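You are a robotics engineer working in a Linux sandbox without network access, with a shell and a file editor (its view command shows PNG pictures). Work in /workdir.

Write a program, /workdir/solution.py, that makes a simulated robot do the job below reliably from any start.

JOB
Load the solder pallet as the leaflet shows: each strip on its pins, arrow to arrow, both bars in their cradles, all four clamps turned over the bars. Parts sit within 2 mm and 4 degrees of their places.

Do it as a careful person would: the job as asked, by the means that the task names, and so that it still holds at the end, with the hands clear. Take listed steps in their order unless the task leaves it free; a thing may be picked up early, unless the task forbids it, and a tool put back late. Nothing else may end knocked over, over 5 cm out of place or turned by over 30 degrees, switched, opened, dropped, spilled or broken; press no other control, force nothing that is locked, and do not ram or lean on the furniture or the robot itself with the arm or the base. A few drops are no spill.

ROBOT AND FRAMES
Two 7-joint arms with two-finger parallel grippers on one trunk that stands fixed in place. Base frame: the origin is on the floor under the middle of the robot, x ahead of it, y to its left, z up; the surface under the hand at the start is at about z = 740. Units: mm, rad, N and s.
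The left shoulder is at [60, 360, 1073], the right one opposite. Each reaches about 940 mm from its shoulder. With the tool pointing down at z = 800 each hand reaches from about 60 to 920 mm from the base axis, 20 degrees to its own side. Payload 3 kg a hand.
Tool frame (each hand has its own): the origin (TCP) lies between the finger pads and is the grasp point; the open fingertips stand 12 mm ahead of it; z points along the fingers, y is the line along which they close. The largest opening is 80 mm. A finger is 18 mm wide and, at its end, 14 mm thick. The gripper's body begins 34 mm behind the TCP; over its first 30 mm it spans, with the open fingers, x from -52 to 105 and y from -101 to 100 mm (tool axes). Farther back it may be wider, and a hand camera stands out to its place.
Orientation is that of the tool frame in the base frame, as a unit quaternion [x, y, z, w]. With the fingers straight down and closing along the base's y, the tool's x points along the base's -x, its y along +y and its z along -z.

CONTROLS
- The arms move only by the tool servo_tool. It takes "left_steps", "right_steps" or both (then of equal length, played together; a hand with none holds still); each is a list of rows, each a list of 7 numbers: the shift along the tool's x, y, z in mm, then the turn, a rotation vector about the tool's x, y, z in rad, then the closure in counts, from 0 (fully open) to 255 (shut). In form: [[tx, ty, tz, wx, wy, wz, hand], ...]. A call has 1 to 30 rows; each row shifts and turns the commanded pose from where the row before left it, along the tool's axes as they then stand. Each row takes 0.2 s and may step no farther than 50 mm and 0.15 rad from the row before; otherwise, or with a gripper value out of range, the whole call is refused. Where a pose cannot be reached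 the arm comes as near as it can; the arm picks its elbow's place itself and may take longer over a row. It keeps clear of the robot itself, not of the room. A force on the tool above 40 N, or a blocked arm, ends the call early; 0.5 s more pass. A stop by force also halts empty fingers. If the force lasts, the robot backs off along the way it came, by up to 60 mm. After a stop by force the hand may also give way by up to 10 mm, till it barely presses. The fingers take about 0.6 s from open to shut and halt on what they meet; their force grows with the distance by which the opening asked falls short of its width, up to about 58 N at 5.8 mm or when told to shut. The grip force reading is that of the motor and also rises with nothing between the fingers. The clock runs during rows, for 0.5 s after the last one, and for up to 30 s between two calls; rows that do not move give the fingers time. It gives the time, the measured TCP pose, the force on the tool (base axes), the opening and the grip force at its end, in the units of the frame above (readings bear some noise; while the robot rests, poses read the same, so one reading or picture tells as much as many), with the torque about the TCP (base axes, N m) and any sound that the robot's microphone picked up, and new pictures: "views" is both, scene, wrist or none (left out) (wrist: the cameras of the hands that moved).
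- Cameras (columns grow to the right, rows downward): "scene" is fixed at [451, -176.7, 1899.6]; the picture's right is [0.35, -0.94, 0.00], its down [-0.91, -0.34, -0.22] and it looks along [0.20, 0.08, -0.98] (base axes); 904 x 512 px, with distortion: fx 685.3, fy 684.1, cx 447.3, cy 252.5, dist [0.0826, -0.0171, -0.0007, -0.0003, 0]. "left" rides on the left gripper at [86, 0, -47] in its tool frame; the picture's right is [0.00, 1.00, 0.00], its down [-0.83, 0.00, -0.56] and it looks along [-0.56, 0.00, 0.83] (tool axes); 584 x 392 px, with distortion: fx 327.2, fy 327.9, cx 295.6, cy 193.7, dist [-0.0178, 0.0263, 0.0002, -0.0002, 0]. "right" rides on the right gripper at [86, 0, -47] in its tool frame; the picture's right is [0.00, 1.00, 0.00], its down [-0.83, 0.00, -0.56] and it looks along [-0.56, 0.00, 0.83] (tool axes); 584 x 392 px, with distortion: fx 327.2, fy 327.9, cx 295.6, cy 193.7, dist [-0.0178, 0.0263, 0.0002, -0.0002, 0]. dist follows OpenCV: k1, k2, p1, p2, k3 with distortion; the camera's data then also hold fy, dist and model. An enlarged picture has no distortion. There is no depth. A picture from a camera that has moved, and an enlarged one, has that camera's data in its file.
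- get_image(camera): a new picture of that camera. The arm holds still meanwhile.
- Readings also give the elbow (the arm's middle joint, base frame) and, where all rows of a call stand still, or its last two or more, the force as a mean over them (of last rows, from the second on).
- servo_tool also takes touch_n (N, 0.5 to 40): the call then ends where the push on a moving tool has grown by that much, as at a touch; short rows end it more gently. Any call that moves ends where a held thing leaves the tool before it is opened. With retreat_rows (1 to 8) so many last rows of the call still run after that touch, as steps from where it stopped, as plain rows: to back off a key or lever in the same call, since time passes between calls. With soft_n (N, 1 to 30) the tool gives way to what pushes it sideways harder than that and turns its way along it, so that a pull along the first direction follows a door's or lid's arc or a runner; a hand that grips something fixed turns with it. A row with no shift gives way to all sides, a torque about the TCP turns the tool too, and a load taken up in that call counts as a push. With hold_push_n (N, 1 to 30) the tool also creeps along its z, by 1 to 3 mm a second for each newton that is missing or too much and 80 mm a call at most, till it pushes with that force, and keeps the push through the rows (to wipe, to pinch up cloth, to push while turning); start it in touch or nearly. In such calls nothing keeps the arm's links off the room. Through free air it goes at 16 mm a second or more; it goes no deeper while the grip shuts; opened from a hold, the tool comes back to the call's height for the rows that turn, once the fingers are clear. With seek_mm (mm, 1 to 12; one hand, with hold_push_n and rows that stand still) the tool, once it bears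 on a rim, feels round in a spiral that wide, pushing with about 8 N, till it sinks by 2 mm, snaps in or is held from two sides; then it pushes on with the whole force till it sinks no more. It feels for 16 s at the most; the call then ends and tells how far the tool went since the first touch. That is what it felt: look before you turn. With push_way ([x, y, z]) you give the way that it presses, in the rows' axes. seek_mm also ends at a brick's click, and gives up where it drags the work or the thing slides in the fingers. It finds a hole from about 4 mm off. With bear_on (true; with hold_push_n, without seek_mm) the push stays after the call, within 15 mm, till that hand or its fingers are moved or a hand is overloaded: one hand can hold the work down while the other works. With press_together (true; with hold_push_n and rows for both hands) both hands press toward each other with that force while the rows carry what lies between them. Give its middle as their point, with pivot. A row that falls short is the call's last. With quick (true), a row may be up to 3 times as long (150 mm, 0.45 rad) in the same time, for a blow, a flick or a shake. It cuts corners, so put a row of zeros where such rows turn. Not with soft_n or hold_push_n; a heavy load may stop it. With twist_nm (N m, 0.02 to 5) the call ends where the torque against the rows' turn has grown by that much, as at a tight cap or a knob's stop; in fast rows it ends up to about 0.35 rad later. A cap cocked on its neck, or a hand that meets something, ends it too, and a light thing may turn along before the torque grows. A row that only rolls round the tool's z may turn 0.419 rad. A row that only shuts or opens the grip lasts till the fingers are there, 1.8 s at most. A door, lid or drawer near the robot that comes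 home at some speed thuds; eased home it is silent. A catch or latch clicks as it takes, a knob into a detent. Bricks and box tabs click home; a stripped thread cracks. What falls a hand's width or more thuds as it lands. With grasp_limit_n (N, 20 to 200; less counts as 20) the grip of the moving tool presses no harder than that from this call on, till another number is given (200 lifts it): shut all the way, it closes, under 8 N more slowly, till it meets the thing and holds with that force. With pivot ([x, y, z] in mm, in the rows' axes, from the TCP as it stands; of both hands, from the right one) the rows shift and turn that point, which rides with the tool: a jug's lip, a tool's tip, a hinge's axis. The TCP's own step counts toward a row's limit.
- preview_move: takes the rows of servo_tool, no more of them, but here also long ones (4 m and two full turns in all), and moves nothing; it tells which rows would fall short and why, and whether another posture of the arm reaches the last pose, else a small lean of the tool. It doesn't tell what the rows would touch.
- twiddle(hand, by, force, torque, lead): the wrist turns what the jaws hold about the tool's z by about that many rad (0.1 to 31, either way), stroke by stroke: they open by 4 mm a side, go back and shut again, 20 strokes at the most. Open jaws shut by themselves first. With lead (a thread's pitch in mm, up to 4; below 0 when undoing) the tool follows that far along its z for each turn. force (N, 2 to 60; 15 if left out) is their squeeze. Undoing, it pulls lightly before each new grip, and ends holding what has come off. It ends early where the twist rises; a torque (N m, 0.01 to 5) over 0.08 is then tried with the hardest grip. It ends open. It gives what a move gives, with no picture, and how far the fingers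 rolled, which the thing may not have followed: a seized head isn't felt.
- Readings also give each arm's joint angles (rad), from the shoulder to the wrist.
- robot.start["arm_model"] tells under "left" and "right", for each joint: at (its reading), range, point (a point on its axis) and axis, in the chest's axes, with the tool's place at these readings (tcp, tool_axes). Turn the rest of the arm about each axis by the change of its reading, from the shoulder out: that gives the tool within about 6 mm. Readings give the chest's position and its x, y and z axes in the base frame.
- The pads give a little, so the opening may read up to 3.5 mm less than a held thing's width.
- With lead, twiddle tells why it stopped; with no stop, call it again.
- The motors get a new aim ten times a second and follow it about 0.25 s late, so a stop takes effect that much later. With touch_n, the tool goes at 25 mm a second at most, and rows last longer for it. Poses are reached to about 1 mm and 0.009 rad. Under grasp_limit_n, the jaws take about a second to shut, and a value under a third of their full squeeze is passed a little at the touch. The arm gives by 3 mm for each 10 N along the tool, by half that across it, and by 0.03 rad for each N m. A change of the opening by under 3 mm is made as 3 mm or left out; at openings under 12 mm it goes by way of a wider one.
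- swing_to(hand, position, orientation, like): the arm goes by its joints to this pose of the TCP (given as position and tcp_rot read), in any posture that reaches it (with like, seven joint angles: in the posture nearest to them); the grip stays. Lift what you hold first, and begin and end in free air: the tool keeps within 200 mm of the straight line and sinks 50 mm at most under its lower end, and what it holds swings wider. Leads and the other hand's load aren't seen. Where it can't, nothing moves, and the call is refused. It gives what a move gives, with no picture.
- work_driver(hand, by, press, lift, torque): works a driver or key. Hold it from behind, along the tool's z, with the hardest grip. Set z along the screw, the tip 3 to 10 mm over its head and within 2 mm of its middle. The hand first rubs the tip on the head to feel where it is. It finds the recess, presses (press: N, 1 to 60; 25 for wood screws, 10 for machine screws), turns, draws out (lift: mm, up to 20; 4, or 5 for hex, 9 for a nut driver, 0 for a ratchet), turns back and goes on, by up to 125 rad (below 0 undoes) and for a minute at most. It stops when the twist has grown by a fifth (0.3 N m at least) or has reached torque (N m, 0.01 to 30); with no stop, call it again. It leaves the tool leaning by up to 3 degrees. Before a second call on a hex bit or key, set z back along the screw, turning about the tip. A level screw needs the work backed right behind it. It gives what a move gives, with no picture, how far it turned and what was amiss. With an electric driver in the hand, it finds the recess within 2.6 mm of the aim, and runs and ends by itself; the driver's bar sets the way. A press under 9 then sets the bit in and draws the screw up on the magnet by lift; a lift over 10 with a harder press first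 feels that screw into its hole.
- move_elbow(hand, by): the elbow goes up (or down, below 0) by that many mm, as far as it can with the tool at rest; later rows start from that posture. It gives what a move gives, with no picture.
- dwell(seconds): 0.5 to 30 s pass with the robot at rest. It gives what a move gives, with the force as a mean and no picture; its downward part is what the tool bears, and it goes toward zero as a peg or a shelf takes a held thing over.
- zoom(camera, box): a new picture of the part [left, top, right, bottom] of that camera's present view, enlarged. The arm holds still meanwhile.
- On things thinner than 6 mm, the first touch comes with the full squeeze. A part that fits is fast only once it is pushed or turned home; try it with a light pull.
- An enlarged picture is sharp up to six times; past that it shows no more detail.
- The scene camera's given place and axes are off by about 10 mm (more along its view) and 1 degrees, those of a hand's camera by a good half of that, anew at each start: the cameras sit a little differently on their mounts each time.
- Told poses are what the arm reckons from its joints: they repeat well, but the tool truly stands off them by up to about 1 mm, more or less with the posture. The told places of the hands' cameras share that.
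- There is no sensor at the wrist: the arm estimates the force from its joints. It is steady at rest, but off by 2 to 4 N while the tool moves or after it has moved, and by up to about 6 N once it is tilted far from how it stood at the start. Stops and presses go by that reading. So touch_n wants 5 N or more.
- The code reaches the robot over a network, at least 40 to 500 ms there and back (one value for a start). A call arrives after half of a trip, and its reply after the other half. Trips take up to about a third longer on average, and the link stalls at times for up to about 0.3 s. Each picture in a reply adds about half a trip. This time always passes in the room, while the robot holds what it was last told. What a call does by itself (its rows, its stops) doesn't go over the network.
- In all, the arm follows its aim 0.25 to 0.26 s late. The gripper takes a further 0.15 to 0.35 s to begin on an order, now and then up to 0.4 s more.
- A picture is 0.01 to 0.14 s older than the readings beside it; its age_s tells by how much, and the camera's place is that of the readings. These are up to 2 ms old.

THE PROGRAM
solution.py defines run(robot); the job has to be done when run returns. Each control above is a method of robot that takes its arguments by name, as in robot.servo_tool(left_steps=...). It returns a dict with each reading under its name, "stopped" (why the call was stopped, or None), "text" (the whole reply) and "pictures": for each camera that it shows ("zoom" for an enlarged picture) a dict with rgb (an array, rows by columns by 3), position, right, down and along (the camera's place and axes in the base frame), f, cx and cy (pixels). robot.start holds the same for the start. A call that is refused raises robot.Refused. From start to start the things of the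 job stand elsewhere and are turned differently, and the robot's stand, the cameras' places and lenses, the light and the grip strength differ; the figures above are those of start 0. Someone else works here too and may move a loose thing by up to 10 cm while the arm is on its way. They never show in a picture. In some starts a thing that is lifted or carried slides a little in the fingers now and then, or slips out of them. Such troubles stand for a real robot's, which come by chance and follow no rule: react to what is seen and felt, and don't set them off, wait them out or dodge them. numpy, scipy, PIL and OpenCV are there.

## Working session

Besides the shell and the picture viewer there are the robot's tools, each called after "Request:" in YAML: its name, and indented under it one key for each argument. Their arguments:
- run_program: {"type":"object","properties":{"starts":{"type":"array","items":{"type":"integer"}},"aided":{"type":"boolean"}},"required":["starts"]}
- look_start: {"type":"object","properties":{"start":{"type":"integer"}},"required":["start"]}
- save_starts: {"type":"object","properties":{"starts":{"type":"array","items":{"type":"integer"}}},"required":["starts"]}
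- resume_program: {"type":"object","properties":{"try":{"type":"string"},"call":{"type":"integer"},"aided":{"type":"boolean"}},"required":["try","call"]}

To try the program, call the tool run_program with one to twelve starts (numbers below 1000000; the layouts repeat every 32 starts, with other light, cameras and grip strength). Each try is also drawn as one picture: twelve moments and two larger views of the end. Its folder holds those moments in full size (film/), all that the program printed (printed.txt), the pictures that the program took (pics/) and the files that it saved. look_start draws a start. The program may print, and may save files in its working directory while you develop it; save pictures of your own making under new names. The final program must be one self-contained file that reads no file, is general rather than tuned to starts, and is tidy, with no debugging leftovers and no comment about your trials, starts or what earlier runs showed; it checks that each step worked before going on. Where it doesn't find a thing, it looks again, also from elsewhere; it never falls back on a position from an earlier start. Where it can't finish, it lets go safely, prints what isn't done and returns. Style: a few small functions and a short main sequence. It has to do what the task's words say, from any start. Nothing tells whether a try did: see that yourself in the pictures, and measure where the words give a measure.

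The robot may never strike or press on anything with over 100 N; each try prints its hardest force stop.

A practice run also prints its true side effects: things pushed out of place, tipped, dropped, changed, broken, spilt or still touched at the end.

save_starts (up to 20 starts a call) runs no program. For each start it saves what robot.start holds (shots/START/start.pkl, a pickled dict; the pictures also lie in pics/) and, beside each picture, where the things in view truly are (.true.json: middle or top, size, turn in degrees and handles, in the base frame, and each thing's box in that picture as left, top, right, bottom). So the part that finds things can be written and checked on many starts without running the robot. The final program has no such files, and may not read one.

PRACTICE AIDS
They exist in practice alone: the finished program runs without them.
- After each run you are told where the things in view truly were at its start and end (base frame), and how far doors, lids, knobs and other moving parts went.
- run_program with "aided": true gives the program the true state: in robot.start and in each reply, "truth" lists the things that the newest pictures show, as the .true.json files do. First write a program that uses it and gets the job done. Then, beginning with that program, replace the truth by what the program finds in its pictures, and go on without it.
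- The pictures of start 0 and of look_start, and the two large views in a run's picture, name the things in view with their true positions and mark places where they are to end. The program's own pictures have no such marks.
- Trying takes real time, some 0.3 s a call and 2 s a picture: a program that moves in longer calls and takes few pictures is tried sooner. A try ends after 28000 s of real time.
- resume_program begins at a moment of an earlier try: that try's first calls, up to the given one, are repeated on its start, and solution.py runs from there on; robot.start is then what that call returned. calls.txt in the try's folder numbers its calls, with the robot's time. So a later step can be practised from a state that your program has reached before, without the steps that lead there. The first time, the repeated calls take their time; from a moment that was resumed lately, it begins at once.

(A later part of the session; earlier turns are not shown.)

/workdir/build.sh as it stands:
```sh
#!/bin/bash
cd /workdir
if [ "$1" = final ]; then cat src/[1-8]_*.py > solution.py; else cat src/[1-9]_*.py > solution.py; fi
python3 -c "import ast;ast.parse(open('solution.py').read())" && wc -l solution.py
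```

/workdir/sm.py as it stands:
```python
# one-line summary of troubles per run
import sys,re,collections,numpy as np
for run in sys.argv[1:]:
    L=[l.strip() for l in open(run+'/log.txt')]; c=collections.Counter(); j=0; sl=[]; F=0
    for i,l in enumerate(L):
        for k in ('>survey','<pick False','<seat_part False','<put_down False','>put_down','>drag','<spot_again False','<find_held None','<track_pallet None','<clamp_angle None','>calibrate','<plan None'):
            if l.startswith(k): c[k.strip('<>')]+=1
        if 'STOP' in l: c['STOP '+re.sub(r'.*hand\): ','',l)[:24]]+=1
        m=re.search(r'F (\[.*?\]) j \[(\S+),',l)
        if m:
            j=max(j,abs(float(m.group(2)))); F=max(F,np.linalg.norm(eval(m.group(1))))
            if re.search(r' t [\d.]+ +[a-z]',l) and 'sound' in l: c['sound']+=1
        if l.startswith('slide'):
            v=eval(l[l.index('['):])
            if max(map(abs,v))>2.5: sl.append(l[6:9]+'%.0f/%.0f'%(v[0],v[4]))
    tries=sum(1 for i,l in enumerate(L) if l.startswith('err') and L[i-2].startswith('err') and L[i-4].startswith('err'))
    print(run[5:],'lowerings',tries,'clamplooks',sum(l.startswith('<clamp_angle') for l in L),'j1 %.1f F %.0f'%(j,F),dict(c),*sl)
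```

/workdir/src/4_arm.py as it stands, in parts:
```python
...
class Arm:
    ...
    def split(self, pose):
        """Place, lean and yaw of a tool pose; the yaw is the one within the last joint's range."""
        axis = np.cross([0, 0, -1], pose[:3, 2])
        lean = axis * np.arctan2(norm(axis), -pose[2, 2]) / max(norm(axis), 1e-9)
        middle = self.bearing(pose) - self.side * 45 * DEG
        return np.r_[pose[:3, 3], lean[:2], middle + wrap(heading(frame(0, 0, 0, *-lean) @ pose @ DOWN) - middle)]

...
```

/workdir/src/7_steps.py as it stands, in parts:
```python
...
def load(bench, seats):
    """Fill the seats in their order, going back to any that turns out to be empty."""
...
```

View /workdir/pics/t6.png

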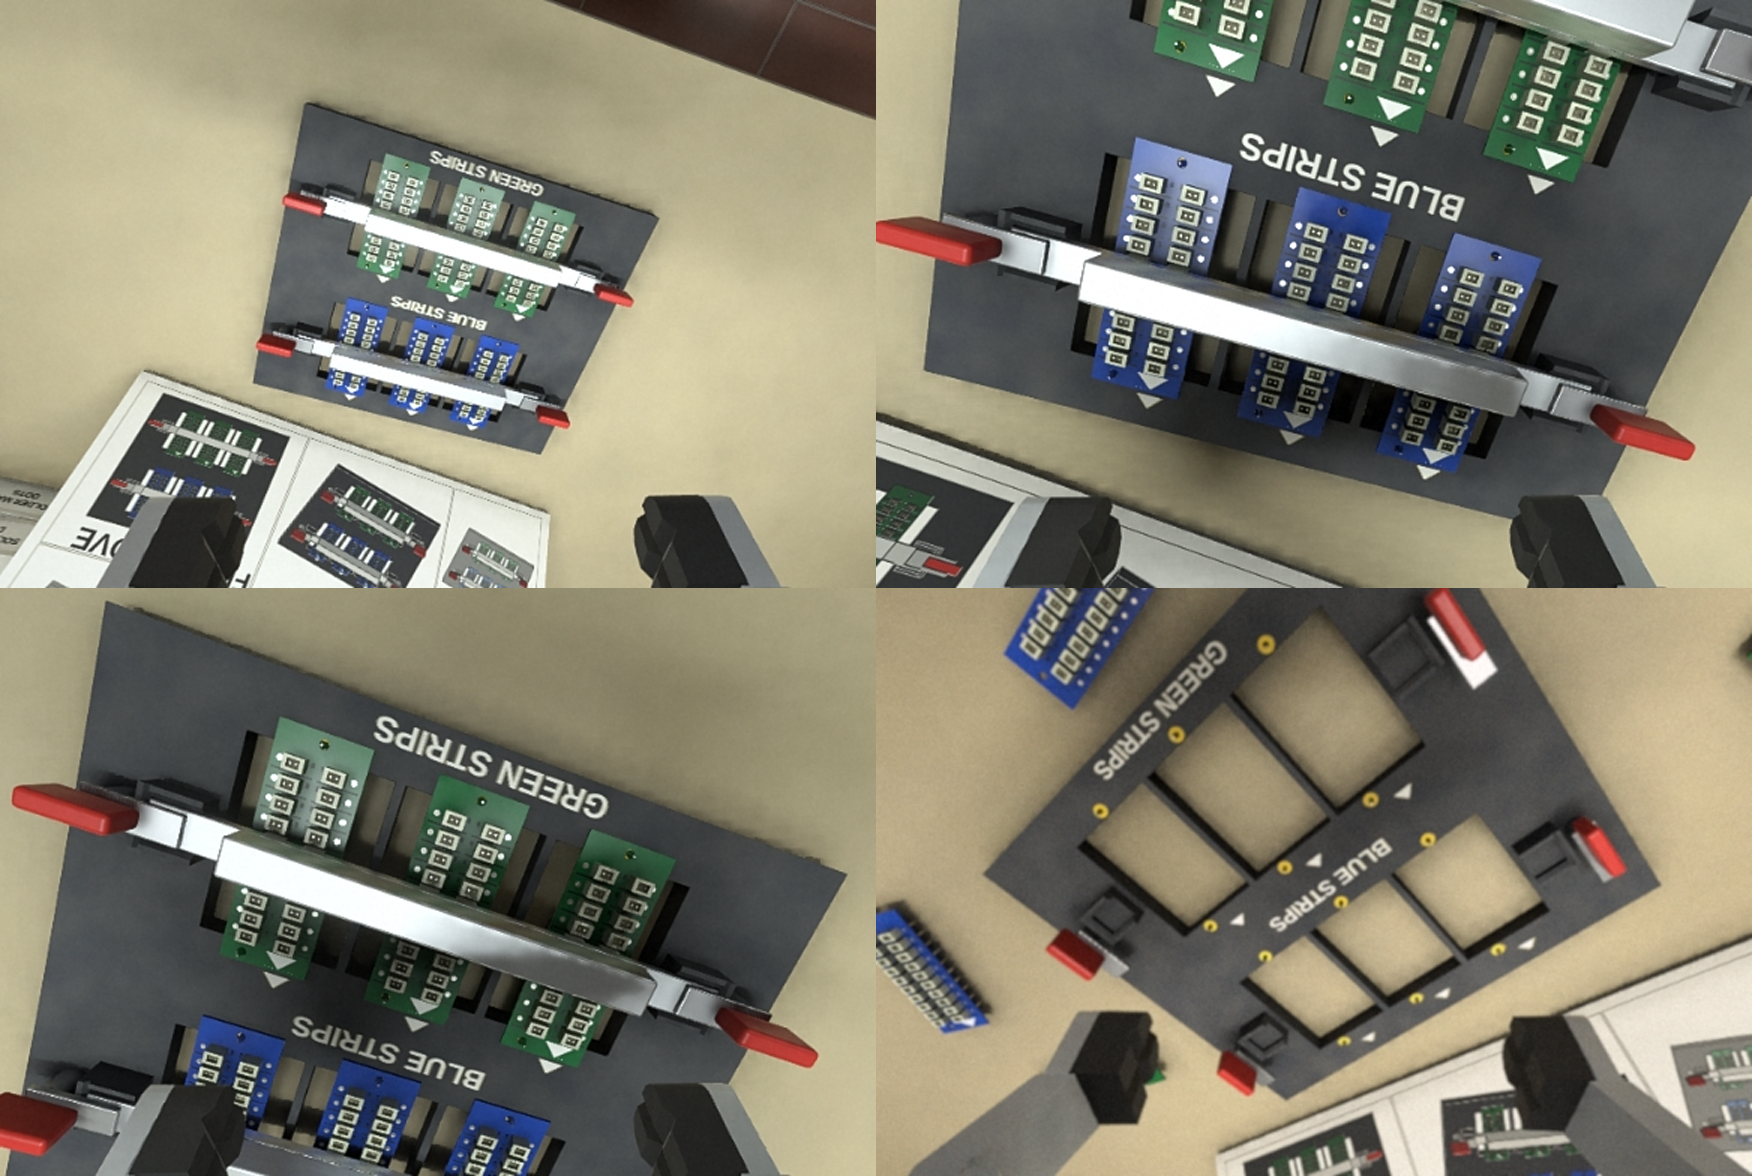

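Request:
run_program:
  starts: [224,257,290,323,356,389,422,455]

```text
start 224: the program ran to its end; ended at 682 s after 298 calls; force stops 0; side effects: none; picture: runs/046_start224/film.png
truly, at the start (base frame, mm): green socket strip middle [684.0, 104.0, 748.0], turned -136.0 degrees; green socket strip middle [801.0, -393.0, 748.0], turned 52.0 degrees; green socket strip middle [540.0, 86.0, 748.0], turned -175.0 degrees; blue socket strip middle [666.0, -326.0, 748.0], turned 5.0 degrees; blue socket strip middle [830.0, 77.0, 748.0], turned 123.0 degrees; blue socket strip middle [553.0, -353.0, 748.0], turned -163.0 degrees; hold-down bar middle [659.0, 230.0, 749.0], turned 33.0 degrees; hold-down bar middle [837.0, -525.0, 749.0], turned 170.0 degrees; front right turn clamp middle [658.0, -239.0, 774.0], turned to 0.0 degrees (shut 0.0, open 90.0); front left turn clamp middle [658.0, -1.0, 774.0], turned to 0.0 degrees (shut 0.0, open 90.0); black solder pallet middle [715.0, -120.0, 752.0], turned -90.0 degrees; back right turn clamp middle [778.0, -239.0, 774.0], turned to 0.0 degrees (shut 0.0, open 90.0); back left turn clamp middle [778.0, -1.0, 774.0], turned to 0.0 degrees (shut 0.0, open 90.0); leaflet middle [1017.0, -111.0, 873.0], turned -90.0 degrees
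truly, at the end (base frame, mm): green socket strip middle [655.0, -62.0, 751.0], turned -90.0 degrees; green socket strip middle [655.0, -178.0, 751.0], turned -90.0 degrees; green socket strip middle [655.0, -121.0, 751.0], turned -90.0 degrees; blue socket strip middle [775.0, -62.0, 751.0], turned -90.0 degrees; blue socket strip middle [775.0, -178.0, 751.0], turned -90.0 degrees; blue socket strip middle [775.0, -120.0, 751.0], turned -90.0 degrees; hold-down bar middle [655.0, -120.0, 769.0], turned 90.0 degrees; hold-down bar middle [774.0, -121.0, 769.0], turned -90.0 degrees; front right turn clamp middle [655.0, -237.0, 774.0], turned to 90.0 degrees (shut 0.0, open 90.0)
truly, parts that move: front right turn clamp turns from 0 (shut) to 90 (open) degrees: 0 at the start, 0 to 90 on the way, 90 at the end; front left turn clamp turns from 0 (shut) to 90 (open) degrees: 0 at the start, 0 to 90 on the way, 90 at the end; back right turn clamp turns from 0 (shut) to 90 (open) degrees: 0 at the start, 0 to 90 on the way, 90 at the end; back left turn clamp turns from 0 (shut) to 90 (open) degrees: 0 at the start, 0 to 90 on the way, 90 at the end
The pallet is loaded and clamped.

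start 257: the program ran to its end; ended at 712 s after 300 calls; force stops 0; side effects: none; picture: runs/046_start257/film.png
truly, at the start (base frame, mm): green socket strip middle [715.0, 46.0, 748.0], turned 6.0 degrees; green socket strip middle [855.0, -499.0, 748.0], turned -137.0 degrees; green socket strip middle [714.0, 220.0, 748.0], turned 13.0 degrees; blue socket strip middle [628.0, -349.0, 748.0], turned -90.0 degrees; blue socket strip middle [486.0, -122.0, 748.0], turned -27.0 degrees; blue socket strip middle [496.0, -324.0, 748.0], turned 14.0 degrees; hold-down bar middle [597.0, 116.0, 749.0], turned -65.0 degrees; hold-down bar middle [658.0, -536.0, 749.0], turned 116.0 degrees; front right turn clamp middle [608.0, -289.0, 774.0], turned to 0.0 degrees (shut 0.0, open 90.0); front left turn clamp middle [608.0, -51.0, 774.0], turned to 0.0 degrees (shut 0.0, open 90.0); black solder pallet middle [665.0, -170.0, 752.0], turned -90.0 degrees; back right turn clamp middle [728.0, -289.0, 774.0], turned to 0.0 degrees (shut 0.0, open 90.0); back left turn clamp middle [728.0, -51.0, 774.0], turned to 0.0 degrees (shut 0.0, open 90.0)
truly, at the end (base frame, mm): green socket strip middle [605.0, -113.0, 751.0], turned -90.0 degrees; green socket strip middle [604.0, -229.0, 751.0], turned -91.0 degrees; green socket strip middle [605.0, -171.0, 751.0], turned -91.0 degrees; blue socket strip middle [725.0, -172.0, 751.0], turned -90.0 degrees; blue socket strip middle [726.0, -114.0, 751.0], turned -91.0 degrees; blue socket strip middle [724.0, -230.0, 751.0], turned -91.0 degrees; hold-down bar middle [725.0, -172.0, 769.0], turned -90.0 degrees; hold-down bar middle [605.0, -171.0, 769.0], turned 90.0 degrees; front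 right turn clamp middle [604.0, -287.0, 774.0], turned to 88.7 degrees (shut 0.0, open 90.0)
truly, parts that move: front right turn clamp turns from 0 (shut) to 90 (open) degrees: 0 at the start, 0 to 88.7 on the way, 88.7 at the end; front left turn clamp turns from 0 (shut) to 90 (open) degrees: 0 at the start, 0 to 90 on the way, 90 at the end; back right turn clamp turns from 0 (shut) to 90 (open) degrees: 0 at the start, 0 to 90 on the way, 90 at the end; back left turn clamp turns from 0 (shut) to 90 (open) degrees: 0 at the start, 0 to 90 on the way, 90 at the end
The pallet is loaded and clamped.

start 290: the program ran to its end; ended at 642 s after 268 calls; force stops 0; side effects: none; picture: runs/046_start290/film.png
truly, at the start (base frame, mm): green socket strip middle [556.0, 30.0, 748.0], turned -100.0 degrees; green socket strip middle [723.0, -461.0, 748.0], turned 155.0 degrees; green socket strip middle [703.0, 33.0, 748.0], turned 30.0 degrees; blue socket strip middle [515.0, -373.0, 748.0], turned 122.0 degrees; blue socket strip middle [527.0, 128.0, 748.0], turned -19.0 degrees; blue socket strip middle [580.0, -502.0, 748.0], turned 57.0 degrees; hold-down bar middle [740.0, 242.0, 749.0], turned -174.0 degrees; hold-down bar middle [756.0, -585.0, 749.0], turned -165.0 degrees; front right turn clamp middle [608.0, -289.0, 774.0], turned to 0.0 degrees (shut 0.0, open 90.0); back right turn clamp middle [728.0, -289.0, 774.0], turned to 0.0 degrees (shut 0.0, open 90.0); black solder pallet middle [665.0, -170.0, 752.0], turned -90.0 degrees; front left turn clamp middle [608.0, -51.0, 774.0], turned to 0.0 degrees (shut 0.0, open 90.0); back left turn clamp middle [728.0, -51.0, 774.0], turned to 0.0 degrees (shut 0.0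, open 90.0); leaflet middle [942.0, -94.0, 873.0], turned -86.0 degrees
truly, at the end (base frame, mm): green socket strip middle [604.0, -114.0, 751.0], turned -89.0 degrees; green socket strip middle [606.0, -230.0, 751.0], turned -89.0 degrees; green socket strip middle [605.0, -172.0, 751.0], turned -89.0 degrees; blue socket strip middle [725.0, -170.0, 751.0], turned -89.0 degrees; blue socket strip middle [725.0, -112.0, 751.0], turned -89.0 degrees; blue socket strip middle [726.0, -228.0, 751.0], turned -89.0 degrees; hold-down bar middle [605.0, -171.0, 769.0], turned -89.0 degrees; hold-down bar middle [725.0, -171.0, 769.0], turned -89.0 degrees; front right turn clamp middle [606.0, -288.0, 774.0], turned to 90.0 degrees (shut 0.0, open 90.0)
truly, parts that move: front right turn clamp turns from 0 (shut) to 90 (open) degrees: 0 at the start, 0 to 90 on the way, 90 at the end; back right turn clamp turns from 0 (shut) to 90 (open) degrees: 0 at the start, 0 to 90 on the way, 90 at the end; front left turn clamp turns from 0 (shut) to 90 (open) degrees: 0 at the start, 0 to 90 on the way, 90 at the end; back left turn clamp turns from 0 (shut) to 90 (open) degrees: 0 at the start, 0 to 90 on the way, 90 at the end
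The pallet is loaded and clamped.

start 323: the program ran to its end; ended at 610 s after 279 calls; force stops 0; side effects: none; picture: runs/046_start323/film.png
truly, at the start (base frame, mm): green socket strip middle [679.0, 164.0, 748.0], turned -136.0 degrees; green socket strip middle [782.0, -275.0, 748.0], turned 149.0 degrees; green socket strip middle [677.0, 342.0, 748.0], turned 119.0 degrees; blue socket strip middle [638.0, -297.0, 748.0], turned 95.0 degrees; blue socket strip middle [810.0, 169.0, 748.0], turned -65.0 degrees; blue socket strip middle [755.0, -395.0, 748.0], turned 83.0 degrees; hold-down bar middle [805.0, 367.0, 749.0], turned -99.0 degrees; hold-down bar middle [870.0, -491.0, 749.0], turned 115.0 degrees; front left turn clamp middle [708.0, 49.0, 774.0], turned to 0.0 degrees (shut 0.0, open 90.0); front right turn clamp middle [708.0, -189.0, 774.0], turned to 0.0 degrees (shut 0.0, open 90.0); black solder pallet middle [765.0, -70.0, 752.0], turned -90.0 degrees
truly, at the end (base frame, mm): green socket strip middle [705.0, -10.0, 751.0], turned -90.0 degrees; green socket strip middle [705.0, -68.0, 751.0], turned -90.0 degrees; green socket strip middle [705.0, -126.0, 751.0], turned -90.0 degrees; blue socket strip middle [825.0, -9.0, 751.0], turned -90.0 degrees; blue socket strip middle [825.0, -125.0, 751.0], turned -90.0 degrees; blue socket strip middle [825.0, -68.0, 751.0], turned -90.0 degrees; hold-down bar middle [705.0, -68.0, 769.0], turned -90.0 degrees; hold-down bar middle [825.0, -68.0, 769.0], turned -90.0 degrees
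truly, parts that move: front left turn clamp turns from 0 (shut) to 90 (open) degrees: 0 at the start, 0 to 90 on the way, 90 at the end; front right turn clamp turns from 0 (shut) to 90 (open) degrees: 0 at the start, 0 to 90 on the way, 90 at the end; back right turn clamp turns from 0 (shut) to 90 (open) degrees: 0 at the start, 0 to 90 on the way, 90 at the end; back left turn clamp turns from 0 (shut) to 90 (open) degrees: 0 at the start, 0 to 90 on the way, 90 at the end
The pallet is loaded and clamped.

start 356: the program ran to its end; ended at 630 s after 284 calls; force stops 0; side effects: none; picture: runs/046_start356/film.png
truly, at the start (base frame, mm): green socket strip middle [585.0, 43.0, 748.0], turned 163.0 degrees; green socket strip middle [837.0, -444.0, 748.0], turned 115.0 degrees; green socket strip middle [634.0, 163.0, 748.0], turned -94.0 degrees; blue socket strip middle [597.0, -428.0, 748.0], turned 130.0 degrees; blue socket strip middle [875.0, 70.0, 748.0], turned 74.0 degrees; blue socket strip middle [590.0, -313.0, 748.0], turned -169.0 degrees; hold-down bar middle [683.0, 330.0, 749.0], turned -112.0 degrees; hold-down bar middle [708.0, -432.0, 749.0], turned 69.0 degrees; front right turn clamp middle [708.0, -239.0, 774.0], turned to 0.0 degrees (shut 0.0, open 90.0); front left turn clamp middle [708.0, -1.0, 774.0], turned to 0.0 degrees (shut 0.0, open 90.0); black solder pallet middle [765.0, -120.0, 752.0], turned -90.0 degrees; back right turn clamp middle [828.0, -239.0, 774.0], turned to 0.0 degrees (shut 0.0, open 90.0); back left turn clamp middle [828.0, -1.0, 774.0], turned to 0.0 degrees (shut 0.0, open 90.0)
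truly, at the end (base frame, mm): green socket strip middle [706.0, -60.0, 751.0], turned -90.0 degrees; green socket strip middle [705.0, -176.0, 751.0], turned -90.0 degrees; green socket strip middle [706.0, -118.0, 751.0], turned -90.0 degrees; blue socket strip middle [826.0, -119.0, 751.0], turned -90.0 degrees; blue socket strip middle [826.0, -177.0, 751.0], turned -90.0 degrees; blue socket strip middle [827.0, -61.0, 751.0], turned -90.0 degrees; hold-down bar middle [706.0, -118.0, 769.0], turned -90.0 degrees; hold-down bar middle [826.0, -119.0, 769.0], turned 90.0 degrees
truly, parts that move: front right turn clamp turns from 0 (shut) to 90 (open) degrees: 0 at the start, 0 to 90 on the way, 90 at the end; front left turn clamp turns from 0 (shut) to 90 (open) degrees: 0 at the start, 0 to 90 on the way, 90 at the end; back right turn clamp turns from 0 (shut) to 90 (open) degrees: 0 at the start, 0 to 90 on the way, 90 at the end; back left turn clamp turns from 0 (shut) to 90 (open) degrees: 0 at the start, 0 to 90 on the way, 90 at the end
The pallet is loaded and clamped.

start 389: the program ran to its end; ended at 576 s after 267 calls; force stops 0; side effects: none; picture: runs/046_start389/film.png
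truly, at the start (base frame, mm): green socket strip middle [666.0, 51.0, 748.0], turned 97.0 degrees; green socket strip middle [796.0, -349.0, 748.0], turned -87.0 degrees; green socket strip middle [797.0, 242.0, 748.0], turned 101.0 degrees; blue socket strip middle [791.0, -469.0, 748.0], turned 4.0 degrees; blue socket strip middle [823.0, 73.0, 748.0], turned -117.0 degrees; blue socket strip middle [496.0, -209.0, 748.0], turned 6.0 degrees; hold-down bar middle [570.0, 160.0, 749.0], turned -169.0 degrees; hold-down bar middle [584.0, -426.0, 749.0], turned 135.0 degrees; front left turn clamp middle [608.0, -51.0, 774.0], turned to 0.0 degrees (shut 0.0, open 90.0); black solder pallet middle [665.0, -170.0, 752.0], turned -90.0 degrees; front right turn clamp middle [608.0, -289.0, 774.0], turned to 0.0 degrees (shut 0.0, open 90.0); back left turn clamp middle [728.0, -51.0, 774.0], turned to 0.0 degrees (shut 0.0, open 90.0); back right turn clamp middle [728.0, -289.0, 774.0], turned to 0.0 degrees (shut 0.0, open 90.0)
truly, at the end (base frame, mm): green socket strip middle [604.0, -113.0, 751.0], turned -89.0 degrees; green socket strip middle [605.0, -171.0, 751.0], turned -89.0 degrees; green socket strip middle [605.0, -229.0, 751.0], turned -90.0 degrees; blue socket strip middle [725.0, -169.0, 751.0], turned -89.0 degrees; blue socket strip middle [725.0, -228.0, 751.0], turned -89.0 degrees; blue socket strip middle [724.0, -111.0, 751.0], turned -89.0 degrees; hold-down bar middle [604.0, -171.0, 769.0], turned -89.0 degrees; hold-down bar middle [725.0, -170.0, 769.0], turned 90.0 degrees; front right turn clamp middle [606.0, -287.0, 774.0], turned to 90.0 degrees (shut 0.0, open 90.0)
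truly, parts that move: front left turn clamp turns from 0 (shut) to 90 (open) degrees: 0 at the start, 0 to 90 on the way, 90 at the end; front right turn clamp turns from 0 (shut) to 90 (open) degrees: 0 at the start, 0 to 90 on the way, 90 at the end; back left turn clamp turns from 0 (shut) to 90 (open) degrees: 0 at the start, 0 to 90 on the way, 90 at the end; back right turn clamp turns from 0 (shut) to 90 (open) degrees: 0 at the start, 0 to 90 on the way, 90 at the end
The pallet is loaded and clamped.

start 422: the program ran to its end; ended at 865 s after 352 calls; force stops 1, the hardest at 40 N; side effects: none; picture: runs/046_start422/film.png
truly, at the start (base frame, mm): green socket strip middle [792.0, 70.0, 748.0], turned -61.0 degrees; green socket strip middle [742.0, -393.0, 748.0], turned 67.0 degrees; green socket strip middle [904.0, 105.0, 748.0], turned 7.0 degrees; blue socket strip middle [761.0, -589.0, 748.0], turned -21.0 degrees; blue socket strip middle [828.0, 223.0, 748.0], turned -111.0 degrees; blue socket strip middle [608.0, -391.0, 748.0], turned -34.0 degrees; hold-down bar middle [646.0, 195.0, 749.0], turned 35.0 degrees; hold-down bar middle [818.0, -484.0, 749.0], turned 174.0 degrees; front right turn clamp middle [708.0, -289.0, 774.0], turned to 0.0 degrees (shut 0.0, open 90.0); black solder pallet middle [765.0, -170.0, 752.0], turned -90.0 degrees; front left turn clamp middle [708.0, -51.0, 774.0], turned to 0.0 degrees (shut 0.0, open 90.0); back right turn clamp middle [828.0, -289.0, 774.0], turned to 0.0 degrees (shut 0.0, open 90.0); back left turn clamp middle [828.0, -51.0, 774.0], turned to 0.0 degrees (shut 0.0, open 90.0)
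truly, at the end (base frame, mm): green socket strip middle [704.0, -168.0, 751.0], turned -90.0 degrees; green socket strip middle [704.0, -110.0, 751.0], turned -90.0 degrees; green socket strip middle [704.0, -227.0, 751.0], turned -90.0 degrees; blue socket strip middle [824.0, -169.0, 751.0], turned -90.0 degrees; blue socket strip middle [824.0, -227.0, 751.0], turned -90.0 degrees; blue socket strip middle [825.0, -111.0, 751.0], turned -90.0 degrees; hold-down bar middle [704.0, -169.0, 769.0], turned 90.0 degrees; hold-down bar middle [824.0, -169.0, 769.0], turned -90.0 degrees; front right turn clamp middle [703.0, -285.0, 774.0], turned to 90.0 degrees (shut 0.0, open 90.0)
truly, parts that move: front right turn clamp turns from 0 (shut) to 90 (open) degrees: 0 at the start, 0 to 90 on the way, 90 at the end; front left turn clamp turns from 0 (shut) to 90 (open) degrees: 0 at the start, 0 to 90 on the way, 90 at the end; back right turn clamp turns from 0 (shut) to 90 (open) degrees: 0 at the start, 0 to 90 on the way, 90 at the end; back left turn clamp turns from 0 (shut) to 90 (open) degrees: 0 at the start, 0 to 90 on the way, 90 at the end
The pallet is loaded and clamped.

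start 455: the program ran to its end; ended at 646 s after 288 calls; force stops 0; side effects: none; picture: runs/046_start455/film.png
truly, at the start (base frame, mm): green socket strip middle [556.0, 60.0, 748.0], turned -22.0 degrees; green socket strip middle [563.0, -409.0, 748.0], turned -3.0 degrees; green socket strip middle [693.0, 25.0, 748.0], turned 119.0 degrees; blue socket strip middle [762.0, -412.0, 748.0], turned -47.0 degrees; blue socket strip middle [818.0, 85.0, 748.0], turned 109.0 degrees; blue socket strip middle [643.0, -411.0, 748.0], turned -146.0 degrees; hold-down bar middle [675.0, 190.0, 749.0], turned 19.0 degrees; hold-down bar middle [791.0, -517.0, 749.0], turned 4.0 degrees; front right turn clamp middle [658.0, -289.0, 774.0], turned to 0.0 degrees (shut 0.0, open 90.0); back right turn clamp middle [778.0, -289.0, 774.0], turned to 0.0 degrees (shut 0.0, open 90.0); black solder pallet middle [715.0, -170.0, 752.0], turned -90.0 degrees; front left turn clamp middle [658.0, -51.0, 774.0], turned to 0.0 degrees (shut 0.0, open 90.0); back left turn clamp middle [778.0, -51.0, 774.0], turned to 0.0 degrees (shut 0.0, open 90.0)
truly, at the end (base frame, mm): green socket strip middle [655.0, -170.0, 751.0], turned -91.0 degrees; green socket strip middle [655.0, -228.0, 751.0], turned -91.0 degrees; green socket strip middle [655.0, -112.0, 751.0], turned -90.0 degrees; blue socket strip middle [776.0, -113.0, 751.0], turned -91.0 degrees; blue socket strip middle [774.0, -229.0, 751.0], turned -91.0 degrees; blue socket strip middle [775.0, -171.0, 751.0], turned -91.0 degrees; hold-down bar middle [655.0, -170.0, 769.0], turned 89.0 degrees; hold-down bar middle [775.0, -172.0, 769.0], turned 89.0 degrees; front right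 turn clamp middle [654.0, -286.0, 774.0], turned to 90.0 degrees (shut 0.0, open 90.0)
truly, parts that move: front right turn clamp turns from 0 (shut) to 90 (open) degrees: 0 at the start, 0 to 90 on the way, 90 at the end; back right turn clamp turns from 0 (shut) to 90 (open) degrees: 0 at the start, 0 to 90 on the way, 90 at the end; front left turn clamp turns from 0 (shut) to 90 (open) degrees: 0 at the start, 0 to 90 on the way, 90 at the end; back left turn clamp turns from 0 (shut) to 90 (open) degrees: 0 at the start, 0 to 90 on the way, 90 at the end
The pallet is loaded and clamped.
```

```bash
cd /workdir; ls runs/046_start422 runs/046_start422/pics | head -16 | tr '\n' ' '; f=$(ls runs/046_start422/pics/*.json | tail -1); cat $f | tr -d ' \n' | cut -c1-600; echo; cat runs/046_start422/printed.txt; cat > story.py <<'E'
import sys,glob,json,numpy as np
for run in sys.argv[1:]:
    out=[]
    for f in sorted(glob.glob(run+'/pics/*.json')):
        if 'true' in f or '000_' in f: continue
        j=json.load(open(f)); p=np.array(j['position']); a=np.array(j['along']); t=p+a*(p[2]-745)/-a[2]
        n=f.split('/')[-1]; out.append((n[:3]+n[4],t[0],t[1],p[2]-740))
    if len(sys.argv)==2: print(' '.join('%s(%.0f,%.0f,%.0f)'%o for o in out[17:]))
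    else:
        hi=[o[0] for a,o in zip(out,out[1:]) if abs(o[3]-400)<6 and abs(a[3]-400)>=6]
        print(run[5:],len(out),'pics; surveys at',hi)
E
python3 story.py runs/045_* runs/046_*; python3 story.py runs/046_start422
```

```text
runs/046_start422: calls.txt film film.png pics printed.txt solution.py  runs/046_start422/pics: 000_left.json 000_left.png 000_right.json 000_right.png 000_scene.json 000_scene.png 005_right.json {"position":[656.6,-181.1,930.3],"right":[-0.2803,0.9599,-0.0042],"down":[0.9306,0.2728,0.2442],"along":[0.2355,0.0646,-0.9697],"f":327.2,"cx":295.6,"cy":193.7,"fy":327.9,"dist":[-0.0178,0.0263,0.0002,-0.0002,0],"model":"radial","age_s":0.127}

The pallet is loaded and clamped.
045_start201 68 pics; surveys at ['055r']
045_start206 71 pics; surveys at ['056r']
045_start210 67 pics; surveys at ['054r']
045_start215 69 pics; surveys at ['052r']
046_start224 79 pics; surveys at ['052r', '253r']
046_start257 90 pics; surveys at ['052r', '097r', '146r', '239r']
046_start290 77 pics; surveys at ['054r', '156r']
046_start323 69 pics; surveys at ['053r']
046_start356 72 pics; surveys at ['053r']
046_start389 71 pics; surveys at ['053r']
046_start422 94 pics; surveys at ['055r', '129r', '237r']
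046_start455 79 pics; surveys at ['053r', '135r']
058r(761,-291,400) 063l(762,-48,401) 066l(761,182,401) 071r(599,-403,125) 079r(787,-111,96) 084r(773,-112,74) 088r(805,-111,122) 090r(757,-592,122) 098r(798,-171,95) 103r(785,-170,74) 107r(817,-171,123) 112l(829,225,127) 122r(764,-175,379) 124r(822,-173,190) 126r(704,-173,189) 129r(764,-523,401) 131r(762,-293,400) 136l(762,-45,399) 139l(761,184,400) 141l(781,267,124) 148l(677,82,95) 156r(685,64,124) 163r(801,-228,97) 168r(785,-228,74) 171r(818,-228,123) 173r(735,-389,125) 177r(746,-393,125) 184r(679,-113,95) 190r(667,-112,76) 193r(698,-111,124) 199l(801,78,150) 205l(722,-169,120) 211l(732,-170,96) 214l(715,-169,145) 216l(945,113,180) 218l(945,107,179) 224l(940,109,179) 230r(762,-169,380) 232r(820,-170,190) 234r(702,-169,190) 237r(762,-518,400) 239r(762,-288,400) 244l(762,-49,401) 246l(761,182,401) 249l(942,113,178) 252l(942,107,179) 258l(894,120,177) 260l(886,121,155) 267l(720,64,124) 275r(725,30,124) 283r(680,-228,95) 288r(665,-228,74) 291r(698,-228,123) 293r(761,-171,381) 295r(821,-170,190) 298r(703,-171,191) 300r(798,-481,156) 306r(824,-208,125) 317r(824,-211,124) 327r(823,-204,133) 329r(630,185,155) 336r(704,-212,124) 346r(704,-205,134) 348r(763,-170,380) 350r(822,-170,190) 352r(704,-170,190) 355r(832,-289,142) 362r(823,-281,142) 364r(712,-289,142) 371r(703,-282,142) 374r(831,-42,159) 381r(842,-31,136) 383r(697,-50,141) 390r(704,-42,142) 393r(763,-168,380) 395r(820,-169,190) 397r(702,-169,190)
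```

```bash
cd /workdir; cat > pv.py <<'E'
import sys,glob,cv2,numpy as np
ims=[]
for a in sys.argv[1:]:
    run,idx=a.split(':')
    for i in idx.split(','):
        f=glob.glob('runs/%s/pics/%03d_*.png'%(run,int(i)))[0]; im=cv2.resize(cv2.imread(f),(438,294),interpolation=cv2.INTER_AREA); cv2.putText(im,'%s %s'%(run[9:],i),(4,14),0,0.5,(0,255,255),1); ims.append(im)
while len(ims)%3: ims.append(ims[0]*0)
cv2.imwrite('pics/t6.png',np.vstack([np.hstack(ims[i:i+3]) for i in range(0,len(ims),3)]))
E
python3 pv.py 046_start422:112,139,141,216,218,224,252,258,260; awk '$1>=186 && $1<=232' runs/046_start422/calls.txt | awk '{printf "%s:%s%s ",$1,$2,substr($4,1,1)}'; cat runs/046_start422/pics/21[68]*.json runs/046_start422/pics/224*.json | tr -d ' \n' | sed 's/"f"[^}]*}/\n/g'
```

```text
186:465.1s 187:465.5g 188:473.2s 189:475.9s 190:477.2s 191:481.3s 192:481.6g 193:484.8s 194:485.1g 195:488.0s 196:488.3g 197:492.4s 198:492.7g 199:502.3s 200:502.6g 201:515.0s 202:516.0s 203:520.6s 204:521.0g 205:530.6s 206:530.9g 207:544.5s 208:545.9s 209:546.3g 210:548.8s 211:549.1g 212:552.1s 213:553.6s 214:556.1s 215:559.4s 216:561.8s 217:562.1g 218:566.2s 219:566.6g 220:569.7s 221:572.5s 222:574.3s 223:575.9s 224:580.0s 225:580.3g 226:584.9s 227:586.6s 228:588.7s 229:594.1s 230:595.3s 231:602.2s 232:604.2s {"position":[945.8,112.1,919.7],"right":[-0.2833,-0.9591,-0.0027],"down":[-0.9591,0.2833,0.0048],"along":[-0.004,0.004,-1.0],
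{"position":[945.6,106.3,919.1],"right":[-0.2914,-0.9566,-0.0022],"down":[-0.9566,0.2914,0.005],"along":[-0.0042,0.0036,-1.0],
{"position":[939.5,108.7,919.2],"right":[-0.2903,-0.9569,-0.0036],"down":[-0.9569,0.2903,-0.0044],"along":[0.0053,0.0021,-1.0],
```

View /workdir/pics/t6.png

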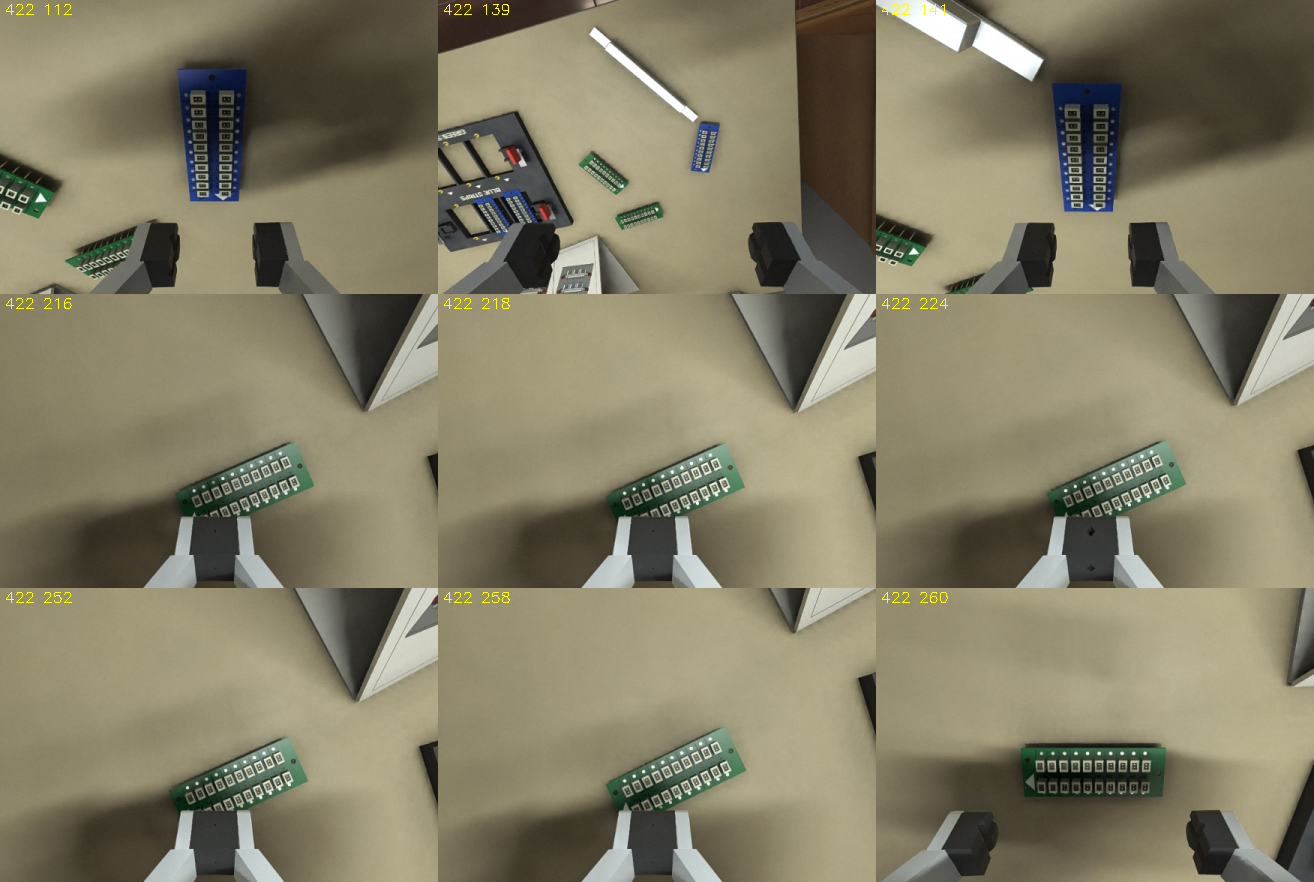

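```bash
cd /workdir; cp solution.py final_v45.py; ./build.sh; for R in $(grep -l ">drag" runs/0[2-4]*/log.txt | tail -8); do n=$(grep -n ">drag" $R | head -1 | cut -d: -f1); echo $R $(grep -c ">drag" $R); tail -n +$n $R | sed '/<drag/q' | grep '^ *\.[0-9]' | sed -n '4,6p' | sed 's/ w [0-9.]*//; s/ j \[.*\] t [0-9.]*//; s/^ *//' | cut -c1-90; done
```

```text
1585 solution.py
runs/024_start128/log.txt 2
.137 l [580.1 139.1 867.5 h-161.7 t12.5] F [0.2, -1.7, 1.1] 
.138 l [629.7 115.9 821.8 h157.1 t15.4] F [0.3, -0.3, 1.5] 
.140 l [628.8 116.5 783.6 h157.1 t15.1] F [-0.1, 0.8, 1.9] 
runs/026_start18/log.txt 2
.226 r [622.1 -269.5 856.0 h9.1 t20.3] F [-1.0, -0.2, 2.8] 
.228 r [577.4 -580.4 1078.0 h-22.7 t10.2] F [-0.2, 0.1, 1.8] 
.230 r [566.1 -385.4 1078.3 h-2.9 t10.4] F [0.1, -0.9, 3.2] 
runs/026_start19/log.txt 4
.290 r [570.4 -284.7 1057.7 h8.5 t9.7] F [-0.3, 1.9, -1.1] 
.292 r [740.8 -268.5 855.1 h7.7 t20.1] F [-0.4, 1.9, -2.4] 
.294 r [620.7 -269.6 855.4 h9.3 t20.1] F [-0.2, 2.3, -1.8] 
runs/029_start21/log.txt 1
.579 r [728.8 -65.1 864.1 h23.4 t14.9] F [0.5, 0.5, -1.4] 
.581 r [619.0 -61.3 858.0 h27.8 t19.8] F [-0.4, 0.3, -1.7] 
.583 r [563.5 -408.5 1078.3 h-5.7 t10.0] F [-0.4, 0.5, -1.6] 
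runs/040_start166/log.txt 1
.308 l [904.2 102.6 828.2 h162.7 t39.7] F [-0.2, 1.3, -0.3] 
.310 l [903.5 105.0 792.5 h163.3 t39.9] F [-0.2, 1.2, 0.9] 
.311 l [903.7 104.8 780.9 h162.6 t40.2] F [-1.0, 0.8, -0.8] 
runs/040_start177/log.txt 1
.163 r [920.5 -517.2 781.1 h170.3 t34.2] F [0.2, -1.2, -1.2] 
.164 r [920.4 -518.0 770.8 h170.4 t34.3] F [1.8, -1.4, 2.8] 
.165 r [871.2 -509.2 771.0 h170.3 t34.3] F [0.7, -0.4, 2.7] 
```

Request:
run_program:
  starts: [422]

```text
start 422: the program ran to its end; ended at 736 s after 305 calls; force stops 0; side effects: none; picture: runs/047_start422/film.png
truly, at the start (base frame, mm): green socket strip middle [792.0, 70.0, 748.0], turned -61.0 degrees; green socket strip middle [742.0, -393.0, 748.0], turned 67.0 degrees; green socket strip middle [904.0, 105.0, 748.0], turned 7.0 degrees; blue socket strip middle [761.0, -589.0, 748.0], turned -21.0 degrees; blue socket strip middle [828.0, 223.0, 748.0], turned -111.0 degrees; blue socket strip middle [608.0, -391.0, 748.0], turned -34.0 degrees; hold-down bar middle [646.0, 195.0, 749.0], turned 35.0 degrees; hold-down bar middle [818.0, -484.0, 749.0], turned 174.0 degrees; front right turn clamp middle [708.0, -289.0, 774.0], turned to 0.0 degrees (shut 0.0, open 90.0); black solder pallet middle [765.0, -170.0, 752.0], turned -90.0 degrees; front left turn clamp middle [708.0, -51.0, 774.0], turned to 0.0 degrees (shut 0.0, open 90.0); back right turn clamp middle [828.0, -289.0, 774.0], turned to 0.0 degrees (shut 0.0, open 90.0); back left turn clamp middle [828.0, -51.0, 774.0], turned to 0.0 degrees (shut 0.0, open 90.0)
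truly, at the end (base frame, mm): green socket strip middle [706.0, -169.0, 751.0], turned -90.0 degrees; green socket strip middle [706.0, -111.0, 751.0], turned -90.0 degrees; green socket strip middle [705.0, -227.0, 751.0], turned -90.0 degrees; blue socket strip middle [826.0, -170.0, 751.0], turned -90.0 degrees; blue socket strip middle [825.0, -228.0, 751.0], turned -91.0 degrees; blue socket strip middle [826.0, -112.0, 751.0], turned -90.0 degrees; hold-down bar middle [706.0, -168.0, 769.0], turned 89.0 degrees; hold-down bar middle [826.0, -170.0, 769.0], turned -91.0 degrees; front right turn clamp middle [704.0, -285.0, 774.0], turned to 90.0 degrees (shut 0.0, open 90.0)
truly, parts that move: front right turn clamp turns from 0 (shut) to 90 (open) degrees: 0 at the start, 0 to 90 on the way, 90 at the end; front left turn clamp turns from 0 (shut) to 90 (open) degrees: 0 at the start, 0 to 90 on the way, 90 at the end; back right turn clamp turns from 0 (shut) to 90 (open) degrees: 0 at the start, 0 to 90 on the way, 90 at the end; back left turn clamp turns from 0 (shut) to 90 (open) degrees: 0 at the start, 0 to 90 on the way, 90 at the end
The pallet is loaded and clamped.
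```

```bash
cd /workdir; python3 sm.py runs/047*; R=runs/047_start422/log.txt; n=$(grep -n ">drag" $R | head -1 | cut -d: -f1); tail -n +$n $R | grep -v "^ *err\|pic " | sed 's/ w [0-9.]*//; s/ t [0-9.]* / /; s/^ *//' | cut -c1-170 | head -22; for R in runs/0[2-4]*/log.txt; do awk '/>drag/{d=1} /<drag|>survey/{d=0} d&&/^ *\.[0-9]/{print}' $R | sed 's/ w [0-9.]*//; s/ j \[.*\] t [0-9.]*//; s/^ *//' | awk -v r=$R '$5+0<779{print substr(r,6,12),$0}' | cut -c1-110; done | tail -12
```

```text
047_start422 lowerings 8 clamplooks 8 j1 0.8 F 5 {'calibrate': 2, 'survey': 2, 'put_down': 2, 'drag': 2, 'STOP the held thing left the ': 1, 'seat_part False': 1}
>drag  Drag(left green strip[903.8 109.9 739.9 h97.5 t0.0] [902.6 124.6 770.9 h163.5 t34.0] [-47.9 14.2 0.0 h0.0 t0.0])
.148 r [381.0 -230.3 1051.2 h0.2 t0.4] F [1.4, 0.0, 1.2] j [-0.5, -0.9, 0.8, 2.7, 0.6, 1.3, -0.2] 
.149 r [381.7 -430.0 1051.0 h0.2 t0.4] F [0.3, -0.9, 0.4] j [-0.8, -0.8, 0.5, 2.7, 0.4, 1.1, -0.6] 
.150 r [380.0 -429.6 1050.3 h0.0 t0.2] F [1.8, -0.3, 0.7] j [-0.1, -0.7, -0.1, 2.8, -0.1, 1.1, -0.1] 
.151 l [797.5 146.7 873.8 h-153.7 t26.9] F [0.4, 0.6, -0.1] j [0.1, 0.8, 0.2, 1.6, -0.4, 0.3, -2.2] 
.152 l [901.8 126.3 828.4 h163.5 t33.6] F [0.2, 1.3, -1.2] j [0.1, 1.3, 0.4, 0.9, -0.6, 0.4, -2.9] 
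<spot_again True 0.3s
<drag None 0.3s
<plan Drag(left green strip[904.2 105.1 739.9 h97.1 t0.0] [903.1 119.8 770.9 h163.2 t34.0] [-47.9 14.5 0.0 h0.0 t0.0]) 0.0s
>drag  Drag(left green strip[904.2 105.1 739.9 h97.1 t0.0] [903.1 119.8 770.9 h163.2 t34.0] [-47.9 14.5 0.0 h0.0 t0.0])
.154 l [902.2 121.5 828.3 h163.6 t33.6] F [0.1, 0.8, -0.6] j [0.1, 1.3, 0.4, 0.9, -0.6, 0.4, -2.9] 
<spot_again True 0.3s
.156 l [903.1 119.4 793.1 h163.1 t34.3] F [1.7, -0.8, 0.1] j [0.1, 1.4, 0.4, 0.8, -0.6, 0.4, -2.9] 
.157 l [903.0 119.8 779.9 h163.2 t33.8] F [1.0, -1.0, -1.8] j [0.1, 1.4, 0.4, 0.8, -0.6, 0.4, -2.9] 
.158 l [903.9 119.8 771.1 h163.4 t34.0] F [2.1, -1.0, 3.9] j [0.1, 1.5, 0.4, 0.7, -0.6, 0.4, -2.9] 
.159 l [855.4 133.8 771.1 h163.2 t34.1] F [4.6, -0.8, 2.2] j [0.1, 1.2, 0.2, 1.2, -0.7, 0.2, -2.7] 
.160 l [855.5 133.7 828.6 h163.2 t33.8] F [1.2, 0.4, -0.8] j [0.0, 1.1, 0.3, 1.3, -0.6, 0.2, -2.8] 
<spot_again True 0.3s
<drag None 0.6s
<plan Carry(left green strip[861.5 116.0 739.9 h100.6 t0.0] [0.0 0.0 25.0 h90.0 t20.0] w71 c12.0 [690.0 60.0 739.9 h-60.0 t0.0]) 0.0s
>pick  Carry(left green strip[861.5 116.0 739.9 h100.6 t0.0] [0.0 0.0 25.0 h90.0 t20.0] w71 c12.0 [690.0 60.0 739.9 h-60.0 t0.0])
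.162 l [861.8 115.7 820.8 h-169.7 t19.7] F [0.7, 0.2, 0.2] j [0.2, 1.2, 0.2, 0.9, -0.5, 0.8, -2.4] 
024_start128 .141 l [628.8 116.5 770.5 h156.5 t14.8] F [0.2, -0.2, 1.8] 
024_start128 .142 l [631.9 118.4 766.1 h156.6 t15.2] F [1.2, 3.8, 15.6] 
024_start128 .143 l [587.2 134.2 766.1 h156.3 t15.5] F [5.7, -1.6, 15.7] 
024_start128 .149 l [578.8 131.6 771.6 h156.2 t15.2] F [0.2, 0.8, 1.4] 
024_start128 .150 l [581.4 131.8 766.3 h156.7 t15.3] F [-0.9, 2.7, 14.1] 
024_start128 .151 l [560.1 171.7 765.4 h156.2 t16.0] F [3.9, -6.9, 15.7] 
040_start166 .312 l [903.8 104.1 771.1 h162.7 t40.3] F [-0.5, 0.7, 2.4] 
040_start166 .313 l [856.3 119.5 771.0 h162.7 t40.3] F [-0.3, 1.0, 3.2] 
040_start177 .164 r [920.4 -518.0 770.8 h170.4 t34.3] F [1.8, -1.4, 2.8] 
040_start177 .165 r [871.2 -509.2 771.0 h170.3 t34.3] F [0.7, -0.4, 2.7] 
047_start422 .158 l [903.9 119.8 771.1 h163.4 t34.0] F [2.1, -1.0, 3.9] 
047_start422 .159 l [855.4 133.8 771.1 h163.2 t34.1] F [4.6, -0.8, 2.2] 
```

```bash
cd /workdir; cat > calls.py <<'E'
import sys,glob
run,a,b=sys.argv[1],int(sys.argv[2]),int(sys.argv[3])
pics=[int(f.split('/')[-1][:3]) for f in sorted(glob.glob('runs/%s/pics/*.png'%run)) if '/000_' not in f]
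k=0; t0=0; out=[]; cur=0
for l in open('runs/%s/calls.txt'%run):
    n,t,_,name=l.split()[:4]; t=float(t)
    if name=='get_image': cur=pics[k]; k+=1
    if a<=cur<b or (name=='get_image' and cur==b): out.append('\nPIC%d(call %s)'%(cur,n) if name=='get_image' else '%s%.1f'%(name[:2],t-t0))
    t0=t
print(' '.join(out))
E
python3 calls.py 046_start422 90 122; python3 calls.py 046_start422 214 260; ls runs/046_start422/film | tr '\n' ' '; grep '^ *\.15[3-9]\|^ *\.160' runs/047_start422/log.txt | sed 's/.* t \([0-9.]*\) *$/\1/' | tr '\n' ' '
```

```text
PIC90(call 68) se2.8 se2.9 se1.5 se1.6 se6.2 
PIC98(call 74) se1.7 se1.3 se1.2 se2.8 
PIC103(call 79) se2.3 se2.0 
PIC107(call 82) se5.4 sw1.6 se5.1 
PIC112(call 86) se3.0 se2.9 se1.4 se1.6 se1.7 se5.0 sw1.0 se4.1 
PIC122(call 95)

PIC214(call 177) se4.4 
PIC216(call 179) se2.5 
PIC218(call 181) se3.0 se1.6 se2.4 se1.6 se2.2 
PIC224(call 187) se7.7 se2.7 sw1.3 se4.1 
PIC230(call 192) se3.2 
PIC232(call 194) se2.9 
PIC234(call 196) se4.1 
PIC237(call 198) se9.6 
PIC239(call 200) se12.4 sw1.0 se4.6 
PIC244(call 204) se9.6 
PIC246(call 206) se13.6 se1.4 
PIC249(call 209) se2.5 
PIC252(call 211) se3.0 se1.5 se2.5 se3.3 se2.4 
PIC258(call 217) se4.1 
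PIC260(call 219)
00_0s.png 01_26s.png 02_65s.png 03_90s.png 04_138s.png 05_199s.png 06_256s.png 07_374s.png 08_465s.png 09_580s.png 10_803s.png 11_865s.png 376.10 379.40 380.90 383.30 386.80 389.00 
```

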